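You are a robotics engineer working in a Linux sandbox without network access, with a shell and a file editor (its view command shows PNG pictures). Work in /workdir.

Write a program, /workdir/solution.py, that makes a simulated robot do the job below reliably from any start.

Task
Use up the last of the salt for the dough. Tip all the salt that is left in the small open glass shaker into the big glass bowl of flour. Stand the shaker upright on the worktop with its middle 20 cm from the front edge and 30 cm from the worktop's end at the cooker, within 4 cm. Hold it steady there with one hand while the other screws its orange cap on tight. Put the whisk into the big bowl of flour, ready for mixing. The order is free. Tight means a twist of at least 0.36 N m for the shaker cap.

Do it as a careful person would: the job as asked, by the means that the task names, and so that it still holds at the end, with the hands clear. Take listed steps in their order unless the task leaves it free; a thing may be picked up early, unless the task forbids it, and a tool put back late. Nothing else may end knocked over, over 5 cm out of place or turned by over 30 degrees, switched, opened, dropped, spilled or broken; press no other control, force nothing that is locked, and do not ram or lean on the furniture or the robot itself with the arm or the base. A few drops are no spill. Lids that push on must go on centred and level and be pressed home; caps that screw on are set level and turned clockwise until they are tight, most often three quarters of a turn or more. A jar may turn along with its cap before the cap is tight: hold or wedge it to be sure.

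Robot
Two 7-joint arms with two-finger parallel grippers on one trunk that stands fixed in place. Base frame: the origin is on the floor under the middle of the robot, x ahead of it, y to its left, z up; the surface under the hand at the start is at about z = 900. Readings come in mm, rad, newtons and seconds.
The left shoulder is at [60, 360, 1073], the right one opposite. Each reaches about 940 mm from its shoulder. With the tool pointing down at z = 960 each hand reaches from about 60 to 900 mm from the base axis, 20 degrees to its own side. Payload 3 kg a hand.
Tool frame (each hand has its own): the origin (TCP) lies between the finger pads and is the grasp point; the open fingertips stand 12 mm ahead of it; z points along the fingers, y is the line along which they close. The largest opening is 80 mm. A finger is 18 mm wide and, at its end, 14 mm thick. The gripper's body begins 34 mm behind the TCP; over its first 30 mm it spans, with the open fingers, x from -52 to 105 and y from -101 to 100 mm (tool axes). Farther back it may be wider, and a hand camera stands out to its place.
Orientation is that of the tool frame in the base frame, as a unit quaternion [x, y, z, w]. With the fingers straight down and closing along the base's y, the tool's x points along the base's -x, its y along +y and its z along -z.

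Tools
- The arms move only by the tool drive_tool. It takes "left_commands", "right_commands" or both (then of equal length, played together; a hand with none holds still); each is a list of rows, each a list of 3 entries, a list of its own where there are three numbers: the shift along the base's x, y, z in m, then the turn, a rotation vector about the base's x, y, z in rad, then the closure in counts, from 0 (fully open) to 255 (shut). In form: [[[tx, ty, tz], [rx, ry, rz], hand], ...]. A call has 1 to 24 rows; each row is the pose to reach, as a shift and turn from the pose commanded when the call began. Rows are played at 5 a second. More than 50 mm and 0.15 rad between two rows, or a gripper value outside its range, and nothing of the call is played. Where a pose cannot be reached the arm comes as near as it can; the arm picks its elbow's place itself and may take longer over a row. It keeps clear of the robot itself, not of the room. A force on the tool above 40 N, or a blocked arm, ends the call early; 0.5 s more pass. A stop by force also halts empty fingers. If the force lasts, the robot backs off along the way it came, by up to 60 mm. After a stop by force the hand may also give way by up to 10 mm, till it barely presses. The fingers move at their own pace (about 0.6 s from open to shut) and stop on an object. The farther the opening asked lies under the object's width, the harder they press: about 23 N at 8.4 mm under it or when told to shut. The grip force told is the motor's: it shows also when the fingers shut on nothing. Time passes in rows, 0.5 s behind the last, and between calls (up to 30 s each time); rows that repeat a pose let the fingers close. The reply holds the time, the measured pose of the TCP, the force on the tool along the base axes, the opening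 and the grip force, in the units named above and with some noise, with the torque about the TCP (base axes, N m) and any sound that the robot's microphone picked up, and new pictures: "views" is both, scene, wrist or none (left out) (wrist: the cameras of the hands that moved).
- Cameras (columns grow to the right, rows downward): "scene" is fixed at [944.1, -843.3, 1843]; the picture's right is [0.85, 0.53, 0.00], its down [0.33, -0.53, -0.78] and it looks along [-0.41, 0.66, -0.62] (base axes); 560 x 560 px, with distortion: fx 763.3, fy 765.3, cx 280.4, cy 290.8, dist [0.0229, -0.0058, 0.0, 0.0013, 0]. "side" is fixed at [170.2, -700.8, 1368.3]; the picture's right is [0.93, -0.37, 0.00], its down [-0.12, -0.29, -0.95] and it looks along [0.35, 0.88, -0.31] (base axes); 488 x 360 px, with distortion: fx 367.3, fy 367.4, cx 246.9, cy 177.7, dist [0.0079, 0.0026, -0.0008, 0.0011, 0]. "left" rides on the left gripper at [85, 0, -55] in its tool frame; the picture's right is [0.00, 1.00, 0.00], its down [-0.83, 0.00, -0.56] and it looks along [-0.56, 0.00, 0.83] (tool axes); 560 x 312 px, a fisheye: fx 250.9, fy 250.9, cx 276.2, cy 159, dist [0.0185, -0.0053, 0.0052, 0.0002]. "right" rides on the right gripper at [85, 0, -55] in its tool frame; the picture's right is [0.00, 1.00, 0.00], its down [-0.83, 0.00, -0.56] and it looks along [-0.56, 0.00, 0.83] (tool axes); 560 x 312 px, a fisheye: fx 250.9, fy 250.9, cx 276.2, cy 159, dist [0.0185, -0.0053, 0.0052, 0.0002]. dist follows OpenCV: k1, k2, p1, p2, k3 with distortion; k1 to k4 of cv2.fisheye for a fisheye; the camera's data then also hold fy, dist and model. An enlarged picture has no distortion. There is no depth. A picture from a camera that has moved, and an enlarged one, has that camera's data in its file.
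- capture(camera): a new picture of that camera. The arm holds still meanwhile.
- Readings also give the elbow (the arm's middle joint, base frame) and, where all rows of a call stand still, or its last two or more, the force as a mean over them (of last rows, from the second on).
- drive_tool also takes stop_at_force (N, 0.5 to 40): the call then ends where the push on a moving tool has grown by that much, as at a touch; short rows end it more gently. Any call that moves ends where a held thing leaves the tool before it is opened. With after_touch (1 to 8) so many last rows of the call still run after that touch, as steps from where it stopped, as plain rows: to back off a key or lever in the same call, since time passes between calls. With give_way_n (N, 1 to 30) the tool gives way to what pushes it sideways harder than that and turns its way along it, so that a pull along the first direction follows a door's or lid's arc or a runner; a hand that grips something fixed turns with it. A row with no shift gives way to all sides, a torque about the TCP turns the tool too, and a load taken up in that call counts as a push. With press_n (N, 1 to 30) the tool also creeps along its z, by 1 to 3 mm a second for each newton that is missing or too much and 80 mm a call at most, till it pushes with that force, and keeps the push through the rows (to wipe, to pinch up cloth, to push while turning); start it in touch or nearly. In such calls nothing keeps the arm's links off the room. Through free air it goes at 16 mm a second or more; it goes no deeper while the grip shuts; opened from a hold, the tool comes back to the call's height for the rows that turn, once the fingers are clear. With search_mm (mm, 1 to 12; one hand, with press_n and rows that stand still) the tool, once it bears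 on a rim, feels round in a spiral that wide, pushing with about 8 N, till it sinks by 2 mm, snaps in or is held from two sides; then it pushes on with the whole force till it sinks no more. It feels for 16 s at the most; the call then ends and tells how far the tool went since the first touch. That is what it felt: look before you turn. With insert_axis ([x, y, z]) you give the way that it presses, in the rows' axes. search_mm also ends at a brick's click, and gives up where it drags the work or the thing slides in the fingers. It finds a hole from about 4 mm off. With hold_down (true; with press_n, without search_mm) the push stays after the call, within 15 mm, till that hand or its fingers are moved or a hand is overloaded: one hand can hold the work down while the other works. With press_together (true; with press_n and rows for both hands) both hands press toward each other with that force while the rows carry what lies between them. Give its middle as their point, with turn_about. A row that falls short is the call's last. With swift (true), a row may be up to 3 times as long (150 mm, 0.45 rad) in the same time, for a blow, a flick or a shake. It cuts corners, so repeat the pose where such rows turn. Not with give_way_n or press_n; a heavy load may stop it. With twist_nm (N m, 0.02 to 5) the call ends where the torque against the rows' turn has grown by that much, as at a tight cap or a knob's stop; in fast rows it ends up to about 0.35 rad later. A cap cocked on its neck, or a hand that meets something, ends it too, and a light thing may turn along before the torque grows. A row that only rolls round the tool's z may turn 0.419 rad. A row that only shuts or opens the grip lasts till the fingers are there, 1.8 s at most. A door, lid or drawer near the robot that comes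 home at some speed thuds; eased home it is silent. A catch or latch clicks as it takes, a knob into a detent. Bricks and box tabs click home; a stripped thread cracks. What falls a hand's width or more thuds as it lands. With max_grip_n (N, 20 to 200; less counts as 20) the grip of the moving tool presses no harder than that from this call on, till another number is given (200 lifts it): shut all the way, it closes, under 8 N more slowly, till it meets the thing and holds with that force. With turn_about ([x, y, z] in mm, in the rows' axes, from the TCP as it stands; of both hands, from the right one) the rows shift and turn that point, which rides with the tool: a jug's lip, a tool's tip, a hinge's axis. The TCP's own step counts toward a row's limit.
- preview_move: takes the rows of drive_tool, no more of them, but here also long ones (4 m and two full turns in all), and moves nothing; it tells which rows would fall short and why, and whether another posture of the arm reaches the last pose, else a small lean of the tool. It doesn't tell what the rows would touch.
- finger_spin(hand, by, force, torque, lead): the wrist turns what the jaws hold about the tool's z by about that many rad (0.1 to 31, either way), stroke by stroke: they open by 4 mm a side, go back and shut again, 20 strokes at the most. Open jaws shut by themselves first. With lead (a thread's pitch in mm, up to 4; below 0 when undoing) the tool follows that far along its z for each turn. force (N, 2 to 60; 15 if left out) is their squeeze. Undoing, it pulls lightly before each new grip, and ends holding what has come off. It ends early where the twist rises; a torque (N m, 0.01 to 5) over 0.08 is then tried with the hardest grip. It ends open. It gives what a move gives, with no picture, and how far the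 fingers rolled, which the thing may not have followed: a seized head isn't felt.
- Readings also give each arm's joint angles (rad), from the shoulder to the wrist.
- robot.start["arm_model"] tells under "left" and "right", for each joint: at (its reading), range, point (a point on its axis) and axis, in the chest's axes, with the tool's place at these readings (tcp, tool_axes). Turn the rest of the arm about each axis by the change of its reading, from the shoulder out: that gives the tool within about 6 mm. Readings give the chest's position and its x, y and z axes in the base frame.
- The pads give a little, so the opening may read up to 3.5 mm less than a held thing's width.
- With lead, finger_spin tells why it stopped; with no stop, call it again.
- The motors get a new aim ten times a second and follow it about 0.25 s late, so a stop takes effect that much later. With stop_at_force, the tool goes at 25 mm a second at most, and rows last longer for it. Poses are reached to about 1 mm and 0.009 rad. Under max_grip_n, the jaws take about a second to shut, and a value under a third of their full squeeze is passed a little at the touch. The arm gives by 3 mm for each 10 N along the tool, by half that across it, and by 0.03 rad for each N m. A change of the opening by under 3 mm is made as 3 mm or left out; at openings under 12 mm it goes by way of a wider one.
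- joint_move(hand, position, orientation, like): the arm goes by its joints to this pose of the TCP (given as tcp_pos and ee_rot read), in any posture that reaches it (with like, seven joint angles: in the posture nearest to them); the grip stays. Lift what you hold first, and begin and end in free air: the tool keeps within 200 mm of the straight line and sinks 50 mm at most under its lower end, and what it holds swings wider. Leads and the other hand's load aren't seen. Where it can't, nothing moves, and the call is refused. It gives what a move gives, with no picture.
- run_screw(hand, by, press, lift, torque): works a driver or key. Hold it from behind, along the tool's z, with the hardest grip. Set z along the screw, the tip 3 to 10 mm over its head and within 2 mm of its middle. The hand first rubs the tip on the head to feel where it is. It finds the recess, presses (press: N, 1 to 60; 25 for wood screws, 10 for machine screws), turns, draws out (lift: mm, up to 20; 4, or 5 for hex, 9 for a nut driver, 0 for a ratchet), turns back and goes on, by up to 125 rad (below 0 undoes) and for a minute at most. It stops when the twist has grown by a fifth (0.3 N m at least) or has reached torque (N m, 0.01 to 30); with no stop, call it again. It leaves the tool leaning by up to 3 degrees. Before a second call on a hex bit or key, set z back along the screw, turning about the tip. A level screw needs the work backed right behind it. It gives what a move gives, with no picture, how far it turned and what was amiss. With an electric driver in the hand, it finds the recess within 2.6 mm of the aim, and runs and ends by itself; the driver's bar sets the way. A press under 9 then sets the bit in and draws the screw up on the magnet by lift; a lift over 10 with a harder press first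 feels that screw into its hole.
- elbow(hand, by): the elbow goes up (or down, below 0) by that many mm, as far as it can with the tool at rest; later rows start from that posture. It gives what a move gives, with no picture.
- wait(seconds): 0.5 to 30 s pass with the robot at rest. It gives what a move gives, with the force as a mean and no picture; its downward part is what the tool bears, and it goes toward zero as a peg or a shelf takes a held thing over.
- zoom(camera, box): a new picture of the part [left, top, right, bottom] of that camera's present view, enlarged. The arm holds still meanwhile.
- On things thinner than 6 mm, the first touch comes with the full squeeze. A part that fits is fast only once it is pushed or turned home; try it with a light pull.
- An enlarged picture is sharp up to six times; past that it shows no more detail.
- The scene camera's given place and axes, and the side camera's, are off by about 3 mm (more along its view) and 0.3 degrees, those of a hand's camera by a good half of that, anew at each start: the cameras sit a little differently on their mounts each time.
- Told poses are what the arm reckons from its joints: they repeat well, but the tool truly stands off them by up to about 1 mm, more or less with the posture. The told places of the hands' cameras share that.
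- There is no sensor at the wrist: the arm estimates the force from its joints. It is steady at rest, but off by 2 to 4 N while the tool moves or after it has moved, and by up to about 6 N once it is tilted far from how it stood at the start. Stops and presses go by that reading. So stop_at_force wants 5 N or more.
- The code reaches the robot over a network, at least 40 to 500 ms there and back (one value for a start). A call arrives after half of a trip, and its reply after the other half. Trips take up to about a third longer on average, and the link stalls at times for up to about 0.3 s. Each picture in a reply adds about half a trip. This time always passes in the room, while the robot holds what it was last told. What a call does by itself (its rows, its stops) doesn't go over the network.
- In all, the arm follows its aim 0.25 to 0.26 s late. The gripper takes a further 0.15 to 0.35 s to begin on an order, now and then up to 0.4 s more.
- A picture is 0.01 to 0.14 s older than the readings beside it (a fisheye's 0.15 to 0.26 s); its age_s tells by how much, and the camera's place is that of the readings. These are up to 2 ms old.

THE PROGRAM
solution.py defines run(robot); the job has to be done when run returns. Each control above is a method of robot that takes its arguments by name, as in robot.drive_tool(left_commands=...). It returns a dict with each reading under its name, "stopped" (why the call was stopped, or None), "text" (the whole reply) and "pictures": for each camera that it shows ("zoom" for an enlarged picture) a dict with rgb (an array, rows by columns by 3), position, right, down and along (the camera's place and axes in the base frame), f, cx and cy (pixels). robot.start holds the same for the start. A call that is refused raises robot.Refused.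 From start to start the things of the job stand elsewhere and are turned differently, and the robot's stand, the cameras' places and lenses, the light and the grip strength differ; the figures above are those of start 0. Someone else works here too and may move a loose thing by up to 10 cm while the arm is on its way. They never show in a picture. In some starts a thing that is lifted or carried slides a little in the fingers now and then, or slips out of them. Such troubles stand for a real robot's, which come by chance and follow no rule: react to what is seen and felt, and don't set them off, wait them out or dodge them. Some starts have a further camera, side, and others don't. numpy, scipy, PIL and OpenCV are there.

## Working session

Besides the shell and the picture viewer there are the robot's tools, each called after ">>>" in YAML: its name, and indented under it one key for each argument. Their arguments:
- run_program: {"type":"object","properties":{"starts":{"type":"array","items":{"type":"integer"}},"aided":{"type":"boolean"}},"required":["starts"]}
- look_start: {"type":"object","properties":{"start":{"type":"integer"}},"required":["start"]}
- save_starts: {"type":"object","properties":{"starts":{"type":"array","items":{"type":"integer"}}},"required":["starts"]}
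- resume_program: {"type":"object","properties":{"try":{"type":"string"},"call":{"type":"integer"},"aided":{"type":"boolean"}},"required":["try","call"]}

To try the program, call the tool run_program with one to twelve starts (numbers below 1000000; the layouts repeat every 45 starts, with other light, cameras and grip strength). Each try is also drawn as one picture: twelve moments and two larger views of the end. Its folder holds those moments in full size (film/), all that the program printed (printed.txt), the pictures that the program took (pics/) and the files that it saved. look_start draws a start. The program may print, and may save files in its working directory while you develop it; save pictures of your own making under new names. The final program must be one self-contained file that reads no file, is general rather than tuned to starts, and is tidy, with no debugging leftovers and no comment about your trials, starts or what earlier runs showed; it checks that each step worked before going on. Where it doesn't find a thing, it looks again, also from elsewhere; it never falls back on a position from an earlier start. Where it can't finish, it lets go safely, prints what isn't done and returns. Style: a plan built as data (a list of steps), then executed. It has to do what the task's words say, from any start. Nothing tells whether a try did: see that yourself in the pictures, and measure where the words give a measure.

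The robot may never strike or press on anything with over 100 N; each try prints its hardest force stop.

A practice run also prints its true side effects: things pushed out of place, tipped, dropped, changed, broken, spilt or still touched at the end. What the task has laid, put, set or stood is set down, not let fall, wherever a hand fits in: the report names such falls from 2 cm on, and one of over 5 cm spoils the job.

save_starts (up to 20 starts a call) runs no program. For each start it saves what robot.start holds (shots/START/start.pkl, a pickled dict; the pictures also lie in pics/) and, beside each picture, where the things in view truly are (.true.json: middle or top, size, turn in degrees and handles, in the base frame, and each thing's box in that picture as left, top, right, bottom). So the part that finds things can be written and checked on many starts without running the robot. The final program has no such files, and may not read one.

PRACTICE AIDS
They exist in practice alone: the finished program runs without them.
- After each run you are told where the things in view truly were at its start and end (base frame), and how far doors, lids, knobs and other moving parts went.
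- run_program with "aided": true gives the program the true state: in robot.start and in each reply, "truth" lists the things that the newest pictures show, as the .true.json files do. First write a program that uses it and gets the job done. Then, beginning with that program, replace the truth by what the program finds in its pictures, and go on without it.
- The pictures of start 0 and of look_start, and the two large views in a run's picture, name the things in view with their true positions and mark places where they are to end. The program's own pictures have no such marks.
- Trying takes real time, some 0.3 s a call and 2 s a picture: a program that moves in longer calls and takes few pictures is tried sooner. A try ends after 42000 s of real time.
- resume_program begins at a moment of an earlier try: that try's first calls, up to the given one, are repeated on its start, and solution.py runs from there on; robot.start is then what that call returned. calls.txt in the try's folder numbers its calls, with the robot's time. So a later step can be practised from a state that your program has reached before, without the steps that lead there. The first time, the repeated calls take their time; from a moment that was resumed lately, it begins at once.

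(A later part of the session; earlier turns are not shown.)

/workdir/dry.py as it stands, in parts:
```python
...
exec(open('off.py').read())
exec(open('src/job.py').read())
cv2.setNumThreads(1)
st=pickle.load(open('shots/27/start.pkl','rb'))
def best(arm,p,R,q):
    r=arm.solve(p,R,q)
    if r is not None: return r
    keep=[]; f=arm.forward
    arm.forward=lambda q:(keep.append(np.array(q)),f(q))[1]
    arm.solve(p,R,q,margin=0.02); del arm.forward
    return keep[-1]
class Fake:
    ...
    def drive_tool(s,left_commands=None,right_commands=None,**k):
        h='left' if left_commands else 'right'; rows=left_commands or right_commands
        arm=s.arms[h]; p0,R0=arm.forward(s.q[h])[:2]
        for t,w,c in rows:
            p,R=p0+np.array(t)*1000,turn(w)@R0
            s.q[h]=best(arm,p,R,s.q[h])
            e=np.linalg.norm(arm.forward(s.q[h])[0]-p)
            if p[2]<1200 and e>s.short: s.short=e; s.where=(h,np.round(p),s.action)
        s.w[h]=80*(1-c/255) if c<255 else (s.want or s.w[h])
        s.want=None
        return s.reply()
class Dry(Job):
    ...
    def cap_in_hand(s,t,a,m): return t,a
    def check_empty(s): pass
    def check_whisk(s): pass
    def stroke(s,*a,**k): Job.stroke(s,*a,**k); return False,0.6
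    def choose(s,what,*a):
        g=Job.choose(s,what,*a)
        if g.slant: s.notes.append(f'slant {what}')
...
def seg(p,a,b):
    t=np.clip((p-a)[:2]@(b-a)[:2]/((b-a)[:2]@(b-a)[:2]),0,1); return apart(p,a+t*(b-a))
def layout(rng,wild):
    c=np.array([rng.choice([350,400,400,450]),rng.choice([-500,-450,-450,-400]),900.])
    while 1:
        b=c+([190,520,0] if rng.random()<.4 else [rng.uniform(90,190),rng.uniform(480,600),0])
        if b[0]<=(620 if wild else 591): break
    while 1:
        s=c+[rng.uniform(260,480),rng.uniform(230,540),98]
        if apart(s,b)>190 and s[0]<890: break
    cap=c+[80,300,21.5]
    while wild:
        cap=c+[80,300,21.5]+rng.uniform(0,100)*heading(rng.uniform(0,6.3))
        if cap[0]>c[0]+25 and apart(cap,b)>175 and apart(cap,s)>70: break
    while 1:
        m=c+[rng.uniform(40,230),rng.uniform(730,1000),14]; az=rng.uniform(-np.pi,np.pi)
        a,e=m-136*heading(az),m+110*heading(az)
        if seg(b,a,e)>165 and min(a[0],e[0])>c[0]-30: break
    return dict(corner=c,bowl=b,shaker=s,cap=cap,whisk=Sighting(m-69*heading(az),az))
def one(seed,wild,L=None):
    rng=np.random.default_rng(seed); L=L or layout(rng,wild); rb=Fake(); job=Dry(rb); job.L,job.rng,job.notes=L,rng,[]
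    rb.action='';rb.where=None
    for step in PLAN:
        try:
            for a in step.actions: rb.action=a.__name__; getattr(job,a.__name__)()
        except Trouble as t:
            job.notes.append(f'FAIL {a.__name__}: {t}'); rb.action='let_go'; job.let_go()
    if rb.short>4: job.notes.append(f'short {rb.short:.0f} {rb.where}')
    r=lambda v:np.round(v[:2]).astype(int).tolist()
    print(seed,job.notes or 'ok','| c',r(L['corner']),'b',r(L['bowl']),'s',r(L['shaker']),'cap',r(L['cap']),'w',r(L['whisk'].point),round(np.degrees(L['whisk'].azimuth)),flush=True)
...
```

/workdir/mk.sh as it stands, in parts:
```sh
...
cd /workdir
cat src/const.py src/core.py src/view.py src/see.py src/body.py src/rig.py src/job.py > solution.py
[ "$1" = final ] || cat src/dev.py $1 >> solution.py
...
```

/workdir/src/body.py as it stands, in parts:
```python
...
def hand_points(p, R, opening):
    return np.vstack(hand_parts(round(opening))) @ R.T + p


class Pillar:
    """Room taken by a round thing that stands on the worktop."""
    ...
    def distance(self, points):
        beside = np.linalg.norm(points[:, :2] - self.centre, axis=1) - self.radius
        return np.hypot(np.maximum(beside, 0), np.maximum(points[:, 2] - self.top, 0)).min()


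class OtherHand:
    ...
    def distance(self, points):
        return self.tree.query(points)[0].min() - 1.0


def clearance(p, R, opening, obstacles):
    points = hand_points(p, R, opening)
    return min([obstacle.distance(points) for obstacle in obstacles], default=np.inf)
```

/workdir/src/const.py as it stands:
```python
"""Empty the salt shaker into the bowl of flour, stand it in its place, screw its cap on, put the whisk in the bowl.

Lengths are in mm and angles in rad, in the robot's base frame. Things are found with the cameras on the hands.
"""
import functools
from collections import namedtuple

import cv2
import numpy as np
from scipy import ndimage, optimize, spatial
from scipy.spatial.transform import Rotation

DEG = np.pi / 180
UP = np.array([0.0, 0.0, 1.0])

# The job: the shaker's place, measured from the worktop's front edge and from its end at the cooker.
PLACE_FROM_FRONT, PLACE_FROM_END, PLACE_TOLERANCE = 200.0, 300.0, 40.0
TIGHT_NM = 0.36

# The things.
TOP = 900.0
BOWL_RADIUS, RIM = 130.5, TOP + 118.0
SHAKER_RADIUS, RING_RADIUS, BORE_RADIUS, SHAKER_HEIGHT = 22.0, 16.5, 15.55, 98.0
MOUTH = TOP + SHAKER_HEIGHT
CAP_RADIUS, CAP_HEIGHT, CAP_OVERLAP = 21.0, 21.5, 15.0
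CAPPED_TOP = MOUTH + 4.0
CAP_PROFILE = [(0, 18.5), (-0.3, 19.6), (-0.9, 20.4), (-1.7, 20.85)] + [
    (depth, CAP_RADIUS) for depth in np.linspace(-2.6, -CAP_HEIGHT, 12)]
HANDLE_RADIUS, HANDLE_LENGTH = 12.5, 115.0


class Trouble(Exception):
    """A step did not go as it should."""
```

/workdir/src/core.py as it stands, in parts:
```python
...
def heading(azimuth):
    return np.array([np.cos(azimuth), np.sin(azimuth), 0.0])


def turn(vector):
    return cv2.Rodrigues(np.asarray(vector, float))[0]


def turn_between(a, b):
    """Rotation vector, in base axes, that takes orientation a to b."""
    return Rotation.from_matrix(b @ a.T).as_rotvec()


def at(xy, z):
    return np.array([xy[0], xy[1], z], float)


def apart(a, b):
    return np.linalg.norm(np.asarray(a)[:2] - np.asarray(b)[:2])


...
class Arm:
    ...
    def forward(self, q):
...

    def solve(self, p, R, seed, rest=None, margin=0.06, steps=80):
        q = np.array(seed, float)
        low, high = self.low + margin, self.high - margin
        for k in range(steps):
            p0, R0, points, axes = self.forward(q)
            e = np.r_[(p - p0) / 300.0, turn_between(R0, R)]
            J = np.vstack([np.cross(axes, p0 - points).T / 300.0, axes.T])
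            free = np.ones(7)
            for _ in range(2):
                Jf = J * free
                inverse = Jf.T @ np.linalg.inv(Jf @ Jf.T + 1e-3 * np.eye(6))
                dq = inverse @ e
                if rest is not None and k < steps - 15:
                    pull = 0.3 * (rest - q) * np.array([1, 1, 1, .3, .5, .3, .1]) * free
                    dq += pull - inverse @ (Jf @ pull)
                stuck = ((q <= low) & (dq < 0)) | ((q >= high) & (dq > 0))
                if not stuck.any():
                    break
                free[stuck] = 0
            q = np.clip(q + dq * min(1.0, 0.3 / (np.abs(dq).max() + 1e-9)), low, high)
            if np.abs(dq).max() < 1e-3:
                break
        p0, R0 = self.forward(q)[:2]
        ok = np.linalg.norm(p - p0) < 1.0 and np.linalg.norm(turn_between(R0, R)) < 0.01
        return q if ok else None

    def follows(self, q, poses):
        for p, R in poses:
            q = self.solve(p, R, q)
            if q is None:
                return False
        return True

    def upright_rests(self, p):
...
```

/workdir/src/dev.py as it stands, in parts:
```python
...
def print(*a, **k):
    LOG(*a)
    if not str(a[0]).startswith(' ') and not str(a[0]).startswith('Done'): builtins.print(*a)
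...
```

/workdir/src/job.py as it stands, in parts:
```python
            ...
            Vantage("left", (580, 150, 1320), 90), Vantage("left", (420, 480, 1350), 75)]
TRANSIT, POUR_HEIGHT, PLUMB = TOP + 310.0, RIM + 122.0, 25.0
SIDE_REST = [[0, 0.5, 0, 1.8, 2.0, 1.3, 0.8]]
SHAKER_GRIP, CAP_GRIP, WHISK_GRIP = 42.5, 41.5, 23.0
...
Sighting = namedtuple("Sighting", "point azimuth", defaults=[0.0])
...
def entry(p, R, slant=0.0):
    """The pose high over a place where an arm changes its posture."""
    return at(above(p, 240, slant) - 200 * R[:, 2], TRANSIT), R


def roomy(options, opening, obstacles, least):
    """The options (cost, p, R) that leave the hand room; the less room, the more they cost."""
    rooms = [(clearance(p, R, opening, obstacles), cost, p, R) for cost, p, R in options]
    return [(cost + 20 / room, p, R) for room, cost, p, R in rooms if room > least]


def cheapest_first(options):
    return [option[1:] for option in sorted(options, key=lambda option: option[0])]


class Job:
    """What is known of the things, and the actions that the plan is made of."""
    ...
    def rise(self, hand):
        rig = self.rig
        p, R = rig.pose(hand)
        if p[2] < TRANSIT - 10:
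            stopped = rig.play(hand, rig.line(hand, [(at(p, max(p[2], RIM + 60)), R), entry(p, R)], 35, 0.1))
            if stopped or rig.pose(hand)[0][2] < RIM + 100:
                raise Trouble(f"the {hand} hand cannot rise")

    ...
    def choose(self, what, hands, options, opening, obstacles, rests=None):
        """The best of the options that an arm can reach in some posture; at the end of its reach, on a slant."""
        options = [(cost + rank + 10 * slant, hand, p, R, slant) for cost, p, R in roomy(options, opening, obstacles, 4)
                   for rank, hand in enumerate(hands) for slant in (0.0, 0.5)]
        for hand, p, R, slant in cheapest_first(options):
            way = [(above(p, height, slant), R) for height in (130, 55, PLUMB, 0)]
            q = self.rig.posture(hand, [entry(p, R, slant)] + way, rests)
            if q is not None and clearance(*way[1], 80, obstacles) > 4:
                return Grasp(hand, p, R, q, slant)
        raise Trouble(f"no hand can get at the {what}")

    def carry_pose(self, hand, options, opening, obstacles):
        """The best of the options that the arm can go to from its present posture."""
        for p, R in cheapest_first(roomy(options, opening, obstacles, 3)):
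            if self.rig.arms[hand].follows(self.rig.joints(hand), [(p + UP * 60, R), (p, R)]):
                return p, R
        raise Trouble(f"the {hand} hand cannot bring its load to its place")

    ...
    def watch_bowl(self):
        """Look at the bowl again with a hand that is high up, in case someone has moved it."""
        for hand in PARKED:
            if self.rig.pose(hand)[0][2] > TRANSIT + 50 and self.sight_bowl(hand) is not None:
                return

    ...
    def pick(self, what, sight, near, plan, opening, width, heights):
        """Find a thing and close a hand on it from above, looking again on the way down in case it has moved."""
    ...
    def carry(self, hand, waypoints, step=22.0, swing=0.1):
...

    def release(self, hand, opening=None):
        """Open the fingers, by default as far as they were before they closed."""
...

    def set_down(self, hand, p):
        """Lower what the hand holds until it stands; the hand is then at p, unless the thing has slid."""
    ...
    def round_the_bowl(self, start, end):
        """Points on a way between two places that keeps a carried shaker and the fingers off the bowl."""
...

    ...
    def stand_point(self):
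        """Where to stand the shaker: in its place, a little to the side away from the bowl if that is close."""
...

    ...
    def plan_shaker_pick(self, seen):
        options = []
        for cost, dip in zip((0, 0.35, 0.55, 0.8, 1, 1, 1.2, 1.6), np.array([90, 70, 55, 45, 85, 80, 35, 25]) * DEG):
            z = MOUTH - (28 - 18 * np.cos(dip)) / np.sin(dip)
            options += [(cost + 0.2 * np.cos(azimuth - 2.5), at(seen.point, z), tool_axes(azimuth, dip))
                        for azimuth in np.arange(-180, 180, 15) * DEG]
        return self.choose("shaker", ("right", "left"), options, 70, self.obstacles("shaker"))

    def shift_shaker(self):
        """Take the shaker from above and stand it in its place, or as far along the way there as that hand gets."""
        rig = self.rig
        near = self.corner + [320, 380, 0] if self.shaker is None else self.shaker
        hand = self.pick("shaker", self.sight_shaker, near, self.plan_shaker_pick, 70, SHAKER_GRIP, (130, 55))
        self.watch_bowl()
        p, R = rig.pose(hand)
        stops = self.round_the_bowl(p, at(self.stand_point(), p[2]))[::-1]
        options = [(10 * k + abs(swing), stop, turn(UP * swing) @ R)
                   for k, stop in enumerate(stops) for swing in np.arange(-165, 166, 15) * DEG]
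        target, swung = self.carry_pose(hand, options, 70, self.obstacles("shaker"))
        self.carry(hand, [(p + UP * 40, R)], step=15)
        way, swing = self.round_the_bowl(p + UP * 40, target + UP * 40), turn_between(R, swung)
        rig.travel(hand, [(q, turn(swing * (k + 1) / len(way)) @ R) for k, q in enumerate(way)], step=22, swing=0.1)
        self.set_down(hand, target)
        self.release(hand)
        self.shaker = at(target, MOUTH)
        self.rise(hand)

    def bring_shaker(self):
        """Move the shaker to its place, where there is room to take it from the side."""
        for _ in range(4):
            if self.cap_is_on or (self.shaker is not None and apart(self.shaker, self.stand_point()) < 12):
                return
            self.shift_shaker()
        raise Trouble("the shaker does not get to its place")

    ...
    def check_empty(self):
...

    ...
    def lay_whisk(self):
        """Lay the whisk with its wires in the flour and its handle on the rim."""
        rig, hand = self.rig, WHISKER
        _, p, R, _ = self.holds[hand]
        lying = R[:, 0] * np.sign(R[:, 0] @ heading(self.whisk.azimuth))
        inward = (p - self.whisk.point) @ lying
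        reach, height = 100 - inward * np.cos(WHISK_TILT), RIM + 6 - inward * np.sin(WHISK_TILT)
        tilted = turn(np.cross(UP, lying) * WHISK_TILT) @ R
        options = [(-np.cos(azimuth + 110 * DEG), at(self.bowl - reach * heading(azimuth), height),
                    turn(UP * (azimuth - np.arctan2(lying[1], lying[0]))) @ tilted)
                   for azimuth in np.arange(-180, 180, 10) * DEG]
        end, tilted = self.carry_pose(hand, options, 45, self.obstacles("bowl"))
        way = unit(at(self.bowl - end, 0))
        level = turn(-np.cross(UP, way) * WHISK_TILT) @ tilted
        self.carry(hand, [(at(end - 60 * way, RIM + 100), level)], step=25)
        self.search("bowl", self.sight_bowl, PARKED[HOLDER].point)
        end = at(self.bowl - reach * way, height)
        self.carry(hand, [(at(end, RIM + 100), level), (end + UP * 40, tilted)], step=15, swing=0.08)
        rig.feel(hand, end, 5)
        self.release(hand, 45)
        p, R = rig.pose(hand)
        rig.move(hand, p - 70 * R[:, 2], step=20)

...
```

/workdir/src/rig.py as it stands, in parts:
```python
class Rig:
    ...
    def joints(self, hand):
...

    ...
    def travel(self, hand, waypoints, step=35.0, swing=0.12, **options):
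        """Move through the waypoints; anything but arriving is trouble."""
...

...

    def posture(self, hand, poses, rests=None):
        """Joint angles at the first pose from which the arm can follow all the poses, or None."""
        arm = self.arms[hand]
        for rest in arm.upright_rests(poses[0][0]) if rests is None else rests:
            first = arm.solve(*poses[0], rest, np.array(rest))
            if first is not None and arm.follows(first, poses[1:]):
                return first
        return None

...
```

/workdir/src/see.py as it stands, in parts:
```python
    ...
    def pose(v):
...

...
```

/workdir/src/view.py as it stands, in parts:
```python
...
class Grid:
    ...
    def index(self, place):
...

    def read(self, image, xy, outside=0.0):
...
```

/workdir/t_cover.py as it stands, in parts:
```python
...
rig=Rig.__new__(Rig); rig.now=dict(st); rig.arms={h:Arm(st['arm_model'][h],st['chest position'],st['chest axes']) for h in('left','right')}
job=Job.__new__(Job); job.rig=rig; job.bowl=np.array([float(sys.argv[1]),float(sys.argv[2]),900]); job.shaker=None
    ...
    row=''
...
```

View /workdir/runs/032_start37/film.png

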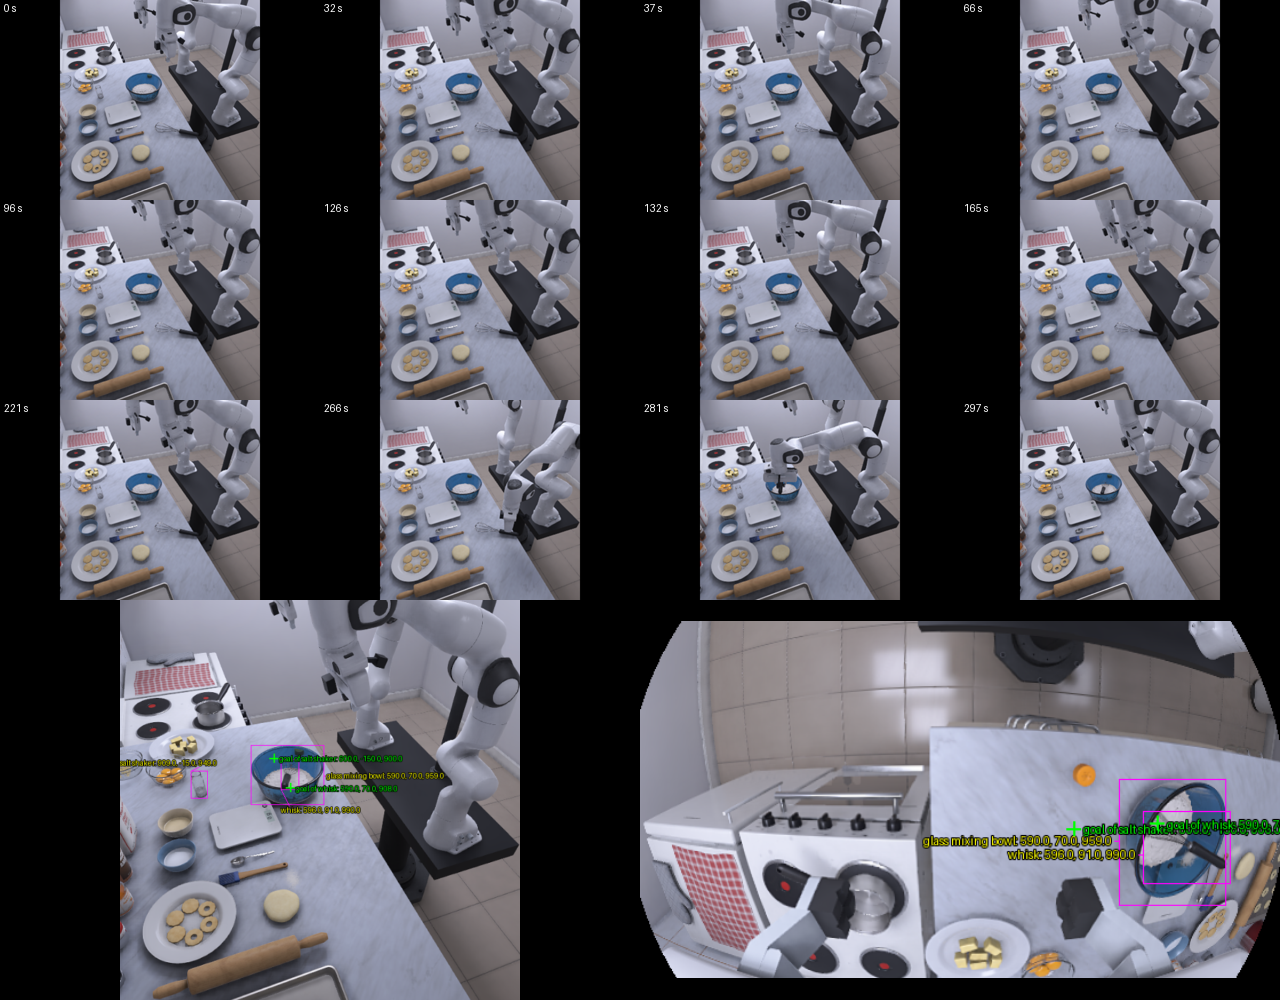

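```bash
cd /workdir && python3 - <<'E'
p='src/core.py'; s=open(p).read()
def rep(a,b):
    global s
    assert s.count(a)==1,(a,s.count(a))
    s=s.replace(a,b)
rep('''    def follows(self, q, poses):
        for p, R in poses:
            q = self.solve(p, R, q)
            if q is None:
                return False
        return True
''','''    def forearm(self, q):
        """Points along the forearm and across the wrist; the arm lies within ARM_RADIUS of them."""
        points, axes = self.forward(q)[2:]
        across = 70 * axes[5]
        return np.vstack([np.linspace(points[3], points[5], 12), points[5] + across, points[5] - across])

    def follows(self, q, poses, obstacles=()):
        for p, R in poses:
            q = self.solve(p, R, q)
            if q is None or any(obstacle.distance(self.forearm(q)) < ARM_RADIUS for obstacle in obstacles):
                return False
        return True
''')
open(p,'w').write(s)
p='src/const.py'; s=open(p).read()
rep("UP = np.array([0.0, 0.0, 1.0])\n","UP = np.array([0.0, 0.0, 1.0])\nARM_RADIUS = 58.0\n")
open(p,'w').write(s)
p='src/rig.py'; s=open(p).read()
rep("def posture(self, hand, poses, rests=None):","def posture(self, hand, poses, obstacles=(), rests=None):")
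rep("arm.follows(first, poses[1:])","arm.follows(first, poses[1:], obstacles)")
open(p,'w').write(s)
p='src/job.py'; s=open(p).read()
rep("[entry(p, R, slant)] + way, rests)","[entry(p, R, slant)] + way, obstacles, rests)")
rep("[(p + UP * 60, R), (p, R)]):","[(p + UP * 60, R), (p, R)], obstacles):")
rep("zip((0, 0.35, 0.55, 0.8, 1, 1, 1.2, 1.6), np.array([90, 70, 55, 45, 85, 80, 35, 25]) * DEG)","zip((0, 0.35, 0.55, 0.8, 1, 1, 1.2), np.array([90, 70, 55, 45, 85, 80, 35]) * DEG)")
open(p,'w').write(s)
p='dry.py'; s=open(p).read()
rep("if b[0]<=(620 if wild else 591): break","break")
rep("s=c+[rng.uniform(260,480),rng.uniform(230,540),98]","s=c+[rng.uniform(260,525),rng.uniform(230,540),98]")
rep("if apart(s,b)>190 and s[0]<890: break","if apart(s,b)>190 and s[0]<945: break")
rep("if seg(b,a,e)>165 and","if seg(b,a,e)>160 and (wild or apart(m-69*heading(az),b)>215) and")
rep("            if p[2]<1200 and e>s.short","""            if s.bowl is not None:
                g=Pillar(s.bowl,BOWL_RADIUS,RIM); d=g.distance(arm.forearm(s.q[h]))-ARM_RADIUS
                if d<s.near[0]: s.near=(round(d),h,s.action)
                if s.action not in ('lay_whisk','check_whisk'):
                    d=g.distance(hand_points(*arm.forward(s.q[h])[:2],s.w[h]))
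                    if d<s.hnear[0]: s.hnear=(round(d),h,s.action)
            if p[2]<1150 and e>s.short""")
rep("    rb.action='';rb.where=None\n","    rb.action='';rb.where=None; rb.bowl=L['bowl']; rb.near=rb.hnear=(999,); t0=time.time()\n")
rep("    if rb.short>4:","    if rb.near[0]<0: job.notes.append(f'ARM {rb.near}')\n    if rb.hnear[0]<2: job.notes.append(f'HAND {rb.hnear}')\n    if time.time()-t0>20: job.notes.append(f'{time.time()-t0:.0f}s')\n    if rb.short>4:")
open(p,'w').write(s)
E
python3 - <<'E'
from dry import *
a=Fake().arms['right']; q=np.array(st['right_joint angles']); p,R,P,A=a.forward(q); print(p,st['right_elbow']); print(P); print(A)
E
V=1 python3 t_wh.py | cut -d' ' -f1,9- | cut -d'|' -f1 | grep -vE "^[0-9]+ \['r-?[0-9]+/(90|70) room [0-9]+', 'skew -?0 shift 0'\]"
V=1 python3 - <<'E' | cut -c1-200
from dry import *
def L(c,b,s): c=at(c,900); return dict(corner=c,bowl=at(b,900),shaker=at(s,998),cap=c+[80,300,21.5],whisk=Sighting(at((450,500),914),0.))
one(37,0,L((400,-450),(590,70),(909,-15)))
one(32,0,L((450,-500),(640,20),(825,-86)))
one(31,0,L((350,-450),(540,70),(759,48)))
for s in ((930,-20),(930,40),(905,40),(940,-100)): one(0,0,L((400,-450),(590,70),s))
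E
```

```text
[ 456.11 -165.81 1384.27] [63.9, -344.1, 1399.0]
[[  60.1  -360.   1073.  ]
 [  60.1  -360.   1073.  ]
 [  -9.65 -376.78 1380.71]
 [  63.95 -344.28 1399.2 ]
 [ 375.59 -201.77 1591.13]
 [ 375.59 -201.77 1591.13]
 [ 455.99 -165.88 1484.27]]
[[ 0.    0.    1.  ]
 [-0.23  0.97  0.  ]
 [-0.22 -0.05  0.97]
 [-0.4   0.92 -0.04]
 [ 0.87  0.39  0.29]
 [-0.41  0.91  0.  ]
 [ 0.    0.   -1.  ]]
11 ['r105/45 room 12', 'skew 0 shift 0'] 
14 ['r0/55 room 34', 'skew 0 shift 0'] 
15 ['r-30/55 room 90', 'skew 0 shift 0'] 
20 ['r0/55 room 29', 'skew 0 shift 0'] 
27 ['r0/80 room 8', 'skew 0 shift 0'] 
28 ['r-15/55 room 65', 'skew -0 shift 0'] 
37 ['r30/45 room 65', 'skew 0 shift 0'] | c [400, -450] b [590, 70] s [909, -15] cap [480, -150] w [450, 500] 0
32 ['r0/70 room 12', 'skew 0 shift 0'] | c [450, -500] b [640, 20] s [825, -86] cap [530, -200] w [450, 500] 0
31 ['r15/70 room 17', 'skew 0 shift 0'] | c [350, -450] b [540, 70] s [759, 48] cap [430, -150] w [450, 500] 0
0 ['FAIL bring_shaker: no hand can get at the shaker', 'FAIL bring_shaker: no hand can get at the shaker', 'skew 0 shift 0', '100s'] | c [400, -450] b [590, 70] s [930, -20] cap [480, -150] w [450, 50
0 ['FAIL bring_shaker: no hand can get at the shaker', 'FAIL bring_shaker: no hand can get at the shaker', 'skew 0 shift 0', '101s'] | c [400, -450] b [590, 70] s [930, 40] cap [480, -150] w [450, 500
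0 ['l-60/35 room 45', 'FAIL bring_shaker: the left hand cannot bring its load to its place', 'slant shaker', 'l-30/55 room 79', 'skew 0 shift 0', '64s'] | c [400, -450] b [590, 70] s [905, 40] cap [48
0 ['r15/45 room 122', 'skew 0 shift 0'] | c [400, -450] b [590, 70] s [940, -100] cap [480, -150] w [450, 500] 0
```

```bash
cd /workdir && python3 - <<'E'
p='src/core.py'; s=open(p).read()
def rep(a,b):
    global s
    assert s.count(a)==1,(a,s.count(a))
    s=s.replace(a,b)
rep('''    def solve(self, p, R, seed,''','''    def in_reach(self, p, R):
        """Whether the stretched arm could bring its wrist to where that pose needs it."""
        shoulder, elbow, wrist = self.points[[0, 3, 5]]
        have, want = (shoulder - p) @ R, (wrist - self.tcp) @ self.tool
        gap = np.hypot(np.hypot(*have[:2]) - np.hypot(*want[:2]), have[2] - want[2])
        return gap < np.linalg.norm(elbow - shoulder) + np.linalg.norm(wrist - elbow) + 1

    def solve(self, p, R, seed,''')
open(p,'w').write(s)
p='src/rig.py'; s=open(p).read()
rep('''        arm = self.arms[hand]
        for rest in''','''        arm = self.arms[hand]
        if not all(arm.in_reach(p, R) for p, R in poses):
            return None
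        for rest in''')
open(p,'w').write(s)
p='src/job.py'; s=open(p).read()
rep("                        for azimuth in np.arange(-180, 180, 15) * DEG]\n        return self.choose(\"shaker\", (\"right\"","                        for azimuth in np.arange(-180, 180, 7.5) * DEG]\n        return self.choose(\"shaker\", (\"right\"")
open(p,'w').write(s)
E
time (timeout 550 python3 t_cover.py 590 70 880 970 15 > /tmp/c1.txt & timeout 550 python3 t_cover.py 640 20 790 950 15 > /tmp/c2.txt; wait); cat /tmp/c1.txt /tmp/c2.txt
```

```text
            -260       -200       -140        -80        -20         40        100        160
880     r-30/70    r-15/70    r-30/55    r-15/55      r7/55     r38/45    l-15/55     l-8/70
895     r-15/70    r-30/55    r-23/55     r-7/55     r30/45    l-23/55    l-15/55     l-7/55
910     r-30/55    r-30/55    r-15/55      r8/45     r30/45   l-23/55s    l-15/55     l-7/55
925     r-30/55    r-15/55      r7/55      r0/45         --         --    l-30/45     l-7/55
940     r-15/55      r7/55     r-8/45     r15/35         --         --   l-38/45s    l-22/45
955     r-22/45     r-8/45      r7/35    r15/35s         --         --         --    l-22/45
            -260       -200       -140        -80        -20         40        100        160
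790     r-45/70    r-37/70     r90/55   r120/70s       bowl       bowl  l-135/80s    l-90/55
805     r-45/70    r-30/70    r-23/70     r0/90s         --         --  l-128/85s    l-90/45
820     r-37/70    r-30/70    r-15/70      r0/70         --         --    l-7/85s     l15/70
835     r-37/70    r-30/70    r-37/70      r0/70         --         --     l-8/70      l8/70
850     r-37/70    r-37/70    r-30/70      r0/70    r15/70s   l-23/70s     l-8/70      l8/70
865     r-37/70    r-30/70    r-15/70     r-7/55     r15/55    l-23/55    l-15/70      l8/70
880     r-30/70    r-15/70    r-15/55     r-7/55      r7/55    l-15/55      l0/55      l0/70
895     r-15/70    r-23/55    r-15/55     r-7/55     r60/35    l-15/55      l0/55      l7/55
910     r-30/55    r-23/55    r-15/55     r45/45    r60/35s    l-45/45      l0/55      l7/55
925     r-30/55    r-15/55      r7/55     r38/45         --         --    l-45/45      l7/55
940     r-15/55      r7/55     r22/45    r45/35s         --         --   l-38/45s    l-38/45
real	0m18.103s
user	0m23.462s
sys	0m0.443s
```

```bash
cd /workdir && (timeout 570 python3 dry.py 2000 2170 > /tmp/d1.txt 2>&1 & timeout 570 python3 dry.py 2170 2340 > /tmp/d2.txt 2>&1; wait); cat /tmp/d1.txt /tmp/d2.txt | wc -l; cat /tmp/d1.txt /tmp/d2.txt | grep -v "^[0-9]* ok" | grep -vE "^[0-9]+ \['slant shaker'\]" | sed 's/FAIL bring_shaker: /F:/g; s/ cap \[.*\] w/ w/' | cut -c1-220
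```

```text
340
2008 ["short 15 ('left', array([ 595., -141., 1131.]), 'bring_shaker')"] | c [400, -400] b [575, 82] s [824, 121] w [503, 443] 138
2015 ['F:the left hand cannot bring its load to its place', 'F:the left hand cannot bring its load to its place'] | c [450, -450] b [640, 70] s [914, 80] w [477, 262] 51
2038 ["HAND (1, 'left', 'screw_cap')"] | c [450, -450] b [563, 32] s [942, -65] w [624, 401] -132
2049 ["HAND (0, 'left', 'screw_cap')"] | c [350, -450] b [478, 32] s [809, 80] w [536, 421] 172
2073 ["HAND (0, 'left', 'screw_cap')"] | c [400, -400] b [532, 80] s [700, -140] w [476, 385] -4
2093 ['slant shaker', "HAND (0, 'right', 'bring_shaker')"] | c [400, -400] b [590, 120] s [902, 42] w [685, 558] -172
2098 ["short 41 ('left', array([ 564., -219., 1144.]), 'bring_shaker')"] | c [400, -450] b [493, 46] s [918, 54] w [572, 549] -72
2103 ['FAIL lay_whisk: the left hand did not reach its pose', "short 182 ('left', array([ 398.,  281., 1116.]), 'lay_whisk')"] | c [400, -400] b [492, 144] s [753, 35] w [523, 481] 130
2113 ['F:no hand can get at the shaker', 'F:no hand can get at the shaker'] | c [450, -450] b [640, 70] s [823, 7] w [673, 522] -115
2133 ["short 28 ('left', array([ 618., -197., 1131.]), 'bring_shaker')"] | c [450, -450] b [640, 70] s [870, 28] w [521, 448] -24
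2164 ['slant shaker', 'F:the right hand did not reach its pose', 'slant shaker', 'F:the right hand did not reach its pose', "ARM (-2, 'right', 'let_go')", "short 262 ('right', array([ 600., -150., 1015.]), 'bring_shaker'
2185 ["HAND (0, 'right', 'bring_shaker')"] | c [450, -400] b [640, 120] s [907, 15] w [522, 582] 3
2246 ["HAND (0, 'left', 'screw_cap')"] | c [350, -450] b [480, 35] s [799, -138] w [443, 309] -15
2253 ['slant cap'] | c [450, -500] b [557, -20] s [938, -205] w [570, 527] -41
2256 ['F:the left hand cannot bring its load to its place', "short 11 ('left', array([ 551., -213., 1144.]), 'bring_shaker')"] | c [400, -450] b [581, 77] s [908, 39] w [593, 615] -82
2276 ['slant shaker', "short 13 ('left', array([ 814.,  -21., 1013.]), 'bring_shaker')"] | c [450, -450] b [640, 70] s [840, 79] w [595, 586] -42
2310 ["HAND (1, 'left', 'bring_shaker')"] | c [450, -400] b [640, 120] s [878, 58] w [677, 402] -140
2320 ['F:no hand can get at the shaker', 'F:no hand can get at the shaker'] | c [400, -500] b [587, 48] s [920, 1] w [609, 286] 102
2323 ["HAND (0, 'right', 'bring_shaker')"] | c [400, -500] b [590, 20] s [824, 20] w [616, 285] 158
2325 ["ARM (-1, 'right', 'bring_shaker')"] | c [400, -400] b [491, 197] s [828, 129] w [555, 457] 32
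2328 ['F:no hand can get at the shaker', 'F:no hand can get at the shaker'] | c [450, -400] b [640, 120] s [940, 82] w [687, 333] 145
```

```bash
cd /workdir && cat > t_dbg.py <<'E'
from dry import *
def ang(R): return f"{np.degrees(np.arctan2(R[0,1],-R[1,1])):.0f}/{np.degrees(np.arctan2(-R[2,2],R[2,0])):.0f}"
cp=Job.carry_pose
def c2(s,hand,*a):
    p0,R0=s.rig.pose(hand)
    try: p,R=cp(s,hand,*a)
    except Trouble: print('   carry FAIL',hand,p0,ang(R0),s.rig.joints(hand)); raise
    if s.rig.robot.action in ('bring_shaker','lay_whisk'): print('   carry',s.rig.robot.action,hand,p0,ang(R0),'->',p,ang(R),s.rig.joints(hand))
    return p,R
Job.carry_pose=c2
for s in map(int,sys.argv[1:]): one(s,False)
E
python3 t_dbg.py 2103 2164 2015 2256 2093 2185 2310 2323 2325 | cut -c1-200
```

```text
   carry bring_shaker right [752.54  34.96 974.75] -22/70 -> [ 600.   -100.    974.75] -22/70 [ 0.6   0.8  -0.05  1.18 -0.3   0.98 -2.03]
   carry lay_whisk left [ 522.57  481.22 1088.  ] -50/90 -> [ 428.51  221.46 1024.  ] 130/62 [-0.29 -0.22  0.03  2.27  0.01  1.09  2.01]
2103 ['FAIL lay_whisk: the left hand did not reach its pose', "short 182 ('left', array([ 398.,  281., 1116.]), 'lay_whisk')"] | c [400, -400] b [492, 144] s [753, 35] cap [480, -100] w [523, 481] 130
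   carry bring_shaker right [915.31  19.9  974.94] 37/35 -> [ 600.   -150.    974.94] 37/35 [ 0.3   1.4   0.41  0.47 -0.05  0.39 -3.59]
   carry bring_shaker right [915.31  19.9  974.94] 37/35 -> [ 600.   -150.    974.94] 37/35 [ 0.3   1.4   0.41  0.47 -0.05  0.39 -3.59]
   carry lay_whisk left [ 516.27  425.23 1088.  ] -149/90 -> [ 624.31  217.19 1024.  ] 70/62 [-0.16 -0.27  0.01  2.32  0.    1.09  0.39]
2164 ['slant shaker', 'FAIL bring_shaker: the right hand did not reach its pose', 'slant shaker', 'FAIL bring_shaker: the right hand did not reach its pose', "ARM (-2, 'right', 'let_go')", "short 262 
   carry FAIL left [914.43  79.86 974.89] -60/35 [0.19 1.13 0.12 0.78 0.91 0.73 1.75]
   carry FAIL left [914.43  79.86 974.89] -60/35 [0.19 1.13 0.12 0.78 0.91 0.73 1.75]
   carry lay_whisk left [ 477.43  261.59 1088.  ] -129/90 -> [ 673.48  165.05 1024.  ] 70/62 [ 0.2  -0.37  0.03  2.42  0.01  1.1   1.11]
2015 ['FAIL bring_shaker: the left hand cannot bring its load to its place', 'FAIL bring_shaker: the left hand cannot bring its load to its place'] | c [450, -450] b [640, 70] s [914, 80] cap [530, -1
   carry FAIL left [907.71  39.12 974.89] -60/35 [ 0.39  1.19 -0.26  0.7   1.25  0.8   1.75]
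   carry bring_shaker left [907.71  39.12 976.4 ] -45/45 -> [ 601.15 -163.14  976.4 ] 45/45 [-0.02  1.25  0.79  0.83 -0.45  0.54 -3.59]
   carry lay_whisk left [ 593.02  615.29 1088.  ] 98/90 -> [ 613.37  171.87 1024.  ] 70/62 [-0.45  0.12  0.01  1.88 -0.    1.15 -1.87]
2256 ['FAIL bring_shaker: the left hand cannot bring its load to its place', "short 11 ('left', array([ 551., -213., 1144.]), 'bring_shaker')"] | c [400, -450] b [581, 77] s [908, 39] cap [480, -150] 
   carry bring_shaker right [901.56  41.83 974.94] 45/35 -> [ 600.64 -114.99  974.94] 45/35 [ 0.17  1.5   1.04  0.47 -0.7   0.48 -3.59]
   carry lay_whisk left [ 685.16  558.33 1088.  ] 8/90 -> [ 624.4   211.83 1024.  ] 70/62 [-0.33  0.32  0.03  1.59 -0.01  1.23 -3.3 ]
2093 ['slant shaker', "HAND (0, 'right', 'bring_shaker')"] | c [400, -400] b [590, 120] s [902, 42] cap [480, -100] w [685, 558] -172
   carry bring_shaker right [907.33  15.45 974.89] 45/35 -> [ 650.63 -114.99  974.89] 45/35 [ 0.06  1.41  0.94  0.69 -0.59  0.4  -3.59]
   carry lay_whisk left [ 521.8   582.05 1088.  ] -177/90 -> [ 672.29  217.09 1024.  ] 70/62 [-0.45 -0.12  0.    2.16 -0.    1.1  -0.4 ]
2185 ["HAND (0, 'right', 'bring_shaker')"] | c [450, -400] b [640, 120] s [907, 15] cap [530, -100] w [522, 582] 3
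   carry bring_shaker left [877.9   57.99 976.42] -37/55 -> [ 650.46 -114.99  976.42] -67/55 [ 0.17  0.95  0.26  1.08  0.01  0.54 -3.54]
   carry lay_whisk left [ 676.77  401.76 1088.  ] 40/90 -> [ 674.48  212.78 1024.  ] 70/62 [-0.08  0.2   0.01  1.76 -0.    1.18 -2.51]
2310 ["HAND (1, 'left', 'bring_shaker')"] | c [450, -400] b [640, 120] s [878, 58] cap [530, -100] w [677, 402] -140
   carry bring_shaker right [824.28  19.74 976.42] -22/55 -> [ 600.58 -214.99  976.42] 38/55 [ 0.58  0.99 -0.07  0.92 -0.54  0.92 -1.94]
   carry lay_whisk left [ 615.53  285.11 1088.  ] -22/90 -> [ 626.05  114.27 1024.  ] 70/62 [ 0.13  0.03  0.    1.99 -0.    1.12 -3.4 ]
2323 ["HAND (0, 'right', 'bring_shaker')"] | c [400, -500] b [590, 20] s [824, 20] cap [480, -200] w [616, 285] 158
   carry bring_shaker right [827.5  129.12 976.4 ] 30/45 -> [ 600.  -100.   976.4] 30/45 [ 0.56  1.09  0.02  0.91 -0.11  0.36 -3.02]
   carry lay_whisk left [ 555.36  456.93 1088.  ] -148/90 -> [ 524.54  293.82 1024.  ] 70/62 [-0.2  -0.14  0.01  2.19  0.    1.1   0.36]
2325 ["ARM (-1, 'right', 'bring_shaker')"] | c [400, -400] b [491, 197] s [828, 129] cap [480, -100] w [555, 457] 32
```

```bash
cd /workdir && python3 - <<'E'
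p='src/core.py'; s=open(p).read()
def rep(a,b):
    global s
    assert s.count(a)==1,(a,s.count(a))
    s=s.replace(a,b)
rep("def solve(self, p, R, seed, rest=None, margin=0.06, steps=80):","def solve(self, p, R, seed, rest=None, slack=1.0, margin=0.06, steps=80):")
rep("ok = np.linalg.norm(p - p0) < 1.0 and np.linalg.norm(turn_between(R0, R)) < 0.01","ok = np.linalg.norm(p - p0) < slack and np.linalg.norm(turn_between(R0, R)) < 0.01 * slack")
rep('''    def follows(self, q, poses, obstacles=()):
        for p, R in poses:
            q = self.solve(p, R, q)''','''    def follows(self, q, poses, obstacles=(), slack=1.0):
        for p, R in poses:
            q = self.solve(p, R, q, slack=slack)''')
open(p,'w').write(s)
p='src/job.py'; s=open(p).read()
i=s.index("    def shift_shaker(self):"); j=s.index("    def bring_shaker(")
s=s[:i]+'''    def way_to_place(self, hand):
        """Poses that carry the held shaker round the bowl to its place, or as far toward it as that hand gets."""
        arm, q, obstacles = self.rig.arms[hand], self.rig.joints(hand), self.obstacles("shaker")
        p, R = self.rig.pose(hand)
        options = [(10 * k + abs(swing), stop, turn(UP * swing) @ R)
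                   for k, stop in enumerate(self.round_the_bowl(p, at(self.stand_point(), p[2]))[::-1])
                   for swing in np.arange(-165, 166, 15) * DEG]
        for stop, swung in cheapest_first(roomy(options, 70, obstacles, 3)):
            points, swing = self.round_the_bowl(p, stop), turn_between(R, swung)
            way = [(point + UP * LIFT, turn(swing * k / len(points)) @ R) for k, point in enumerate(points, 1)]
            if (arm.in_reach(stop + UP * 60, swung) and min(clearance(*pose, 45, obstacles) for pose in way) > 5
                    and arm.follows(q, way + [(stop, swung)], obstacles, slack=6)):
                return way
        raise Trouble(f"the {hand} hand cannot bring the shaker to its place")

    def shift_shaker(self):
        rig = self.rig
        near = self.corner + [320, 380, 0] if self.shaker is None else self.shaker
        hand = self.pick("shaker", self.sight_shaker, near, self.plan_shaker_pick, 70, SHAKER_GRIP, (130, 55))
        self.watch_bowl()
        way = self.way_to_place(hand)
        self.carry(hand, [(self.holds[hand].p + UP * LIFT, None)], step=15)
        rig.travel(hand, way, step=22, swing=0.1)
        self.set_down(hand, way[-1][0] - UP * LIFT)
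        self.release(hand)
        self.shaker = at(way[-1][0], MOUTH)
        self.rise(hand)

'''+s[j:]
rep("TRANSIT, POUR_HEIGHT, PLUMB = TOP + 310.0, RIM + 122.0, 25.0","TRANSIT, POUR_HEIGHT, LIFT, PLUMB = TOP + 310.0, RIM + 122.0, 40.0, 25.0")
rep('''        options = [(-np.cos(azimuth + 110 * DEG), at(self.bowl - reach * heading(azimuth), height),
                    turn(UP * (azimuth - np.arctan2(lying[1], lying[0]))) @ tilted)
                   for azimuth in np.arange(-180, 180, 10) * DEG]
''','''        options = [(-heading(-110 * DEG) @ swing @ lying, at(self.bowl - reach * swing @ lying, height), swing @ tilted)
                   for swing in (turn(UP * angle * DEG) for angle in range(-160, 161, 10))]
''')
open(p,'w').write(s)
E
python3 t_dbg.py 2103 2164 2015 2256 2093 2185 2310 2323 2325 2276 | cut -c1-200; V=1 python3 - <<'E' | cut -c1-250
from dry import *
for s in (1027,1137,1161,1249): one(s,True)
E
```

```text
   carry lay_whisk left [ 522.57  481.22 1088.  ] -50/90 -> [ 406.16  194.82 1024.  ] 150/62 [-0.29 -0.22  0.03  2.27  0.01  1.09  2.01]
2103 ok | c [400, -400] b [492, 144] s [753, 35] cap [480, -100] w [523, 481] 130
   carry lay_whisk left [ 516.27  425.23 1088.  ] -149/90 -> [ 622.91  217.69 1024.  ] 71/62 [-0.16 -0.27  0.01  2.32  0.    1.09  0.39]
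2164 ['slant shaker', 'FAIL bring_shaker: the right hand did not reach its pose', 'slant shaker', 'FAIL bring_shaker: the right hand did not reach its pose', "ARM (-2, 'right', 'let_go')", "short 262 
   carry lay_whisk left [ 477.43  261.59 1088.  ] -129/90 -> [ 671.97  165.59 1024.  ] 71/62 [ 0.2  -0.37  0.03  2.42  0.01  1.1   1.11]
2015 ['FAIL bring_shaker: the left hand cannot bring the shaker to its place', 'FAIL bring_shaker: the left hand cannot bring the shaker to its place'] | c [450, -450] b [640, 70] s [914, 80] cap [530
   carry lay_whisk left [ 593.02  615.29 1088.  ] 98/90 -> [ 616.22  170.78 1024.  ] 68/62 [-0.45  0.12  0.01  1.88 -0.    1.15 -1.87]
2256 ['FAIL bring_shaker: the left hand cannot bring the shaker to its place', "short 11 ('left', array([ 551., -213., 1144.]), 'bring_shaker')"] | c [400, -450] b [581, 77] s [908, 39] cap [480, -150
   carry lay_whisk left [ 685.16  558.33 1088.  ] 8/90 -> [ 627.2   210.76 1024.  ] 68/62 [-0.33  0.32  0.03  1.59 -0.01  1.23 -3.3 ]
2093 ['slant shaker'] | c [400, -400] b [590, 120] s [902, 42] cap [480, -100] w [685, 558] -172
   carry lay_whisk left [ 521.8   582.05 1088.  ] -177/90 -> [ 667.58  218.67 1024.  ] 73/62 [-0.45 -0.12  0.    2.16 -0.    1.1  -0.4 ]
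2185 ok | c [450, -400] b [640, 120] s [907, 15] cap [530, -100] w [522, 582] 3
   carry lay_whisk left [ 676.77  401.76 1088.  ] 40/90 -> [ 674.47  212.78 1024.  ] 70/62 [-0.08  0.2   0.01  1.76 -0.    1.18 -2.51]
2310 ["short 13 ('left', array([ 623., -151., 1131.]), 'bring_shaker')"] | c [450, -400] b [640, 120] s [878, 58] cap [530, -100] w [677, 402] -140
   carry lay_whisk left [ 615.53  285.11 1088.  ] -22/90 -> [ 629.72  112.85 1024.  ] 68/62 [ 0.13  0.03  0.    1.99 -0.    1.12 -3.4 ]
2323 ok | c [400, -500] b [590, 20] s [824, 20] cap [480, -200] w [616, 285] 158
   carry lay_whisk left [ 555.36  456.93 1088.  ] -148/90 -> [ 521.65  294.82 1024.  ] 72/62 [-0.2  -0.14  0.01  2.19  0.    1.1   0.36]
2325 ["ARM (-1, 'right', 'bring_shaker')"] | c [400, -400] b [491, 197] s [828, 129] cap [480, -100] w [555, 457] 32
   carry lay_whisk left [ 595.16  586.27 1088.  ] 138/90 -> [ 660.74  168.14 1024.  ] 78/62 [-0.4   0.09  0.    1.92 -0.    1.14 -1.14]
2276 ['slant shaker', 'FAIL bring_shaker: the left hand cannot bring the shaker to its place', 'slant shaker', 'FAIL bring_shaker: the left hand cannot bring the shaker to its place', "short 18 ('left
1027 ['l-30/45 room 94', 'l-30/45 room 92', 'l-30/45 room 91', 'l-30/45 room 93', 'FAIL bring_shaker: the shaker does not get to its place', 'l-30/45 room 92', 'l-30/45 room 91', 'l-30/45 room 89', 'l-30/45 room 92', 'FAIL bring_shaker: the shaker do
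1137 ['r98/45 room 20', 'skew 0 shift 0'] | c [450, -500] b [602, 48] s [762, -65] cap [566, -211] w [496, 503] -63
1161 ['r23/70 room 12', 'skew 0 shift 0'] | c [400, -450] b [572, 68] s [785, 55] cap [532, -211] w [511, 305] 46
1249 ['r30/70 room 14', 'skew 0 shift 0'] | c [400, -500] b [590, 20] s [807, 34] cap [484, -204] w [572, 448] -111
```

```bash
cd /workdir && python3 - <<'E'
p='src/job.py'; s=open(p).read()
def rep(a,b):
    global s
    assert s.count(a)==1,(a,s.count(a))
    s=s.replace(a,b)
rep('''            if (arm.in_reach(stop + UP * 60, swung) and min(clearance(*pose, 45, obstacles) for pose in way) > 5
                    and arm.follows(q, way + [(stop, swung)], obstacles, slack=6)):
''','''            if (arm.follows(q, [(stop + UP * 60, swung), (stop, swung)], obstacles)
                    and min(clearance(*pose, 45, obstacles) for pose in way) > 5
                    and arm.follows(q, way, obstacles, slack=15)):
''')
open(p,'w').write(s)
p='src/core.py'; s=open(p).read()
rep('''    def in_reach(self, p, R):
        """Whether the stretched arm could bring its wrist to where that pose needs it."""''','''    def overreach(self, p, R):
        """By how much the stretched arm falls short of where that pose needs its wrist."""''')
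rep("return gap < np.linalg.norm(elbow - shoulder) + np.linalg.norm(wrist - elbow) + 1","return gap - np.linalg.norm(elbow - shoulder) - np.linalg.norm(wrist - elbow)")
rep('''        q = np.array(seed, float)
        low, high''','''        if self.overreach(p, R) > slack:
            return None
        q = np.array(seed, float)
        low, high''')
open(p,'w').write(s)
p='src/rig.py'; s=open(p).read()
rep("        if not all(arm.in_reach(p, R) for p, R in poses):\n","        if any(arm.overreach(p, R) > 1 for p, R in poses):\n")
open(p,'w').write(s)
p='dry.py'; s=open(p).read()
rep("arm.solve(p,R,q,margin=0.02)","arm.solve(p,R,q,margin=0.02,slack=1e4)")
rep("    def check_empty(s): pass\n","    def check_empty(s): pass\n    def shift_shaker(s):\n        Job.shift_shaker(s); s.L0=getattr(s,'L0',0)+1; s.L=dict(s.L,shaker=s.shaker)\n        if s.L0>1: s.notes.append('hop')\n")
open(p,'w').write(s)
E
(timeout 570 python3 dry.py 2000 2170 > /tmp/d1.txt 2>&1 & timeout 570 python3 dry.py 2170 2340 > /tmp/d2.txt 2>&1; wait); cat /tmp/d1.txt /tmp/d2.txt | wc -l; cat /tmp/d1.txt /tmp/d2.txt | grep -v "^[0-9]* ok" | grep -vE "^[0-9]+ \['slant shaker'\]" | sed 's/FAIL bring_shaker: /F:/g; s/ cap \[.*\] w/ w/' | cut -c1-200
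```

```text
340
2008 ["short 15 ('left', array([ 595., -141., 1131.]), 'bring_shaker')"] | c [400, -400] b [575, 82] s [824, 121] w [503, 443] 138
2015 ['F:the left hand cannot bring the shaker to its place', 'F:the left hand cannot bring the shaker to its place'] | c [450, -450] b [640, 70] s [914, 80] w [477, 262] 51
2038 ["HAND (1, 'left', 'screw_cap')"] | c [450, -450] b [563, 32] s [942, -65] w [624, 401] -132
2049 ["HAND (0, 'left', 'screw_cap')"] | c [350, -450] b [478, 32] s [809, 80] w [536, 421] 172
2073 ["HAND (0, 'left', 'screw_cap')"] | c [400, -400] b [532, 80] s [700, -140] w [476, 385] -4
2098 ["short 41 ('left', array([ 564., -219., 1144.]), 'bring_shaker')"] | c [400, -450] b [493, 46] s [918, 54] w [572, 549] -72
2104 ["short 42 ('left', array([ 558., -221., 1144.]), 'bring_shaker')"] | c [400, -450] b [590, 70] s [917, 85] w [475, 424] -69
2113 ['F:no hand can get at the shaker', 'F:no hand can get at the shaker'] | c [450, -450] b [640, 70] s [823, 7] w [673, 522] -115
2133 ['F:the left hand cannot bring the shaker to its place', 'F:the left hand cannot bring the shaker to its place'] | c [450, -450] b [640, 70] s [870, 28] w [521, 448] -24
2164 ['slant shaker', 'F:the right hand did not reach its pose', 'slant shaker', 'F:the right hand did not reach its pose', "ARM (-2, 'right', 'let_go')", "short 262 ('right', array([ 600., -150., 101
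2246 ["HAND (0, 'left', 'screw_cap')"] | c [350, -450] b [480, 35] s [799, -138] w [443, 309] -15
2253 ['slant cap'] | c [450, -500] b [557, -20] s [938, -205] w [570, 527] -41
2255 ['F:the right hand cannot bring the shaker to its place', 'hop'] | c [400, -500] b [578, -14] s [834, 24] w [534, 508] -89
2256 ['F:the left hand cannot bring the shaker to its place', "short 11 ('left', array([ 551., -213., 1144.]), 'bring_shaker')"] | c [400, -450] b [581, 77] s [908, 39] w [593, 615] -82
2276 ['slant shaker', 'hop', "short 17 ('left', array([ 822.,   -2., 1013.]), 'bring_shaker')"] | c [450, -450] b [640, 70] s [840, 79] w [595, 586] -42
2310 ["short 13 ('left', array([ 623., -151., 1131.]), 'bring_shaker')"] | c [450, -400] b [640, 120] s [878, 58] w [677, 402] -140
2320 ['F:no hand can get at the shaker', 'F:no hand can get at the shaker'] | c [400, -500] b [587, 48] s [920, 1] w [609, 286] 102
2325 ["ARM (-1, 'right', 'bring_shaker')"] | c [400, -400] b [491, 197] s [828, 129] w [555, 457] 32
2328 ['F:no hand can get at the shaker', 'F:no hand can get at the shaker'] | c [450, -400] b [640, 120] s [940, 82] w [687, 333] 145
```

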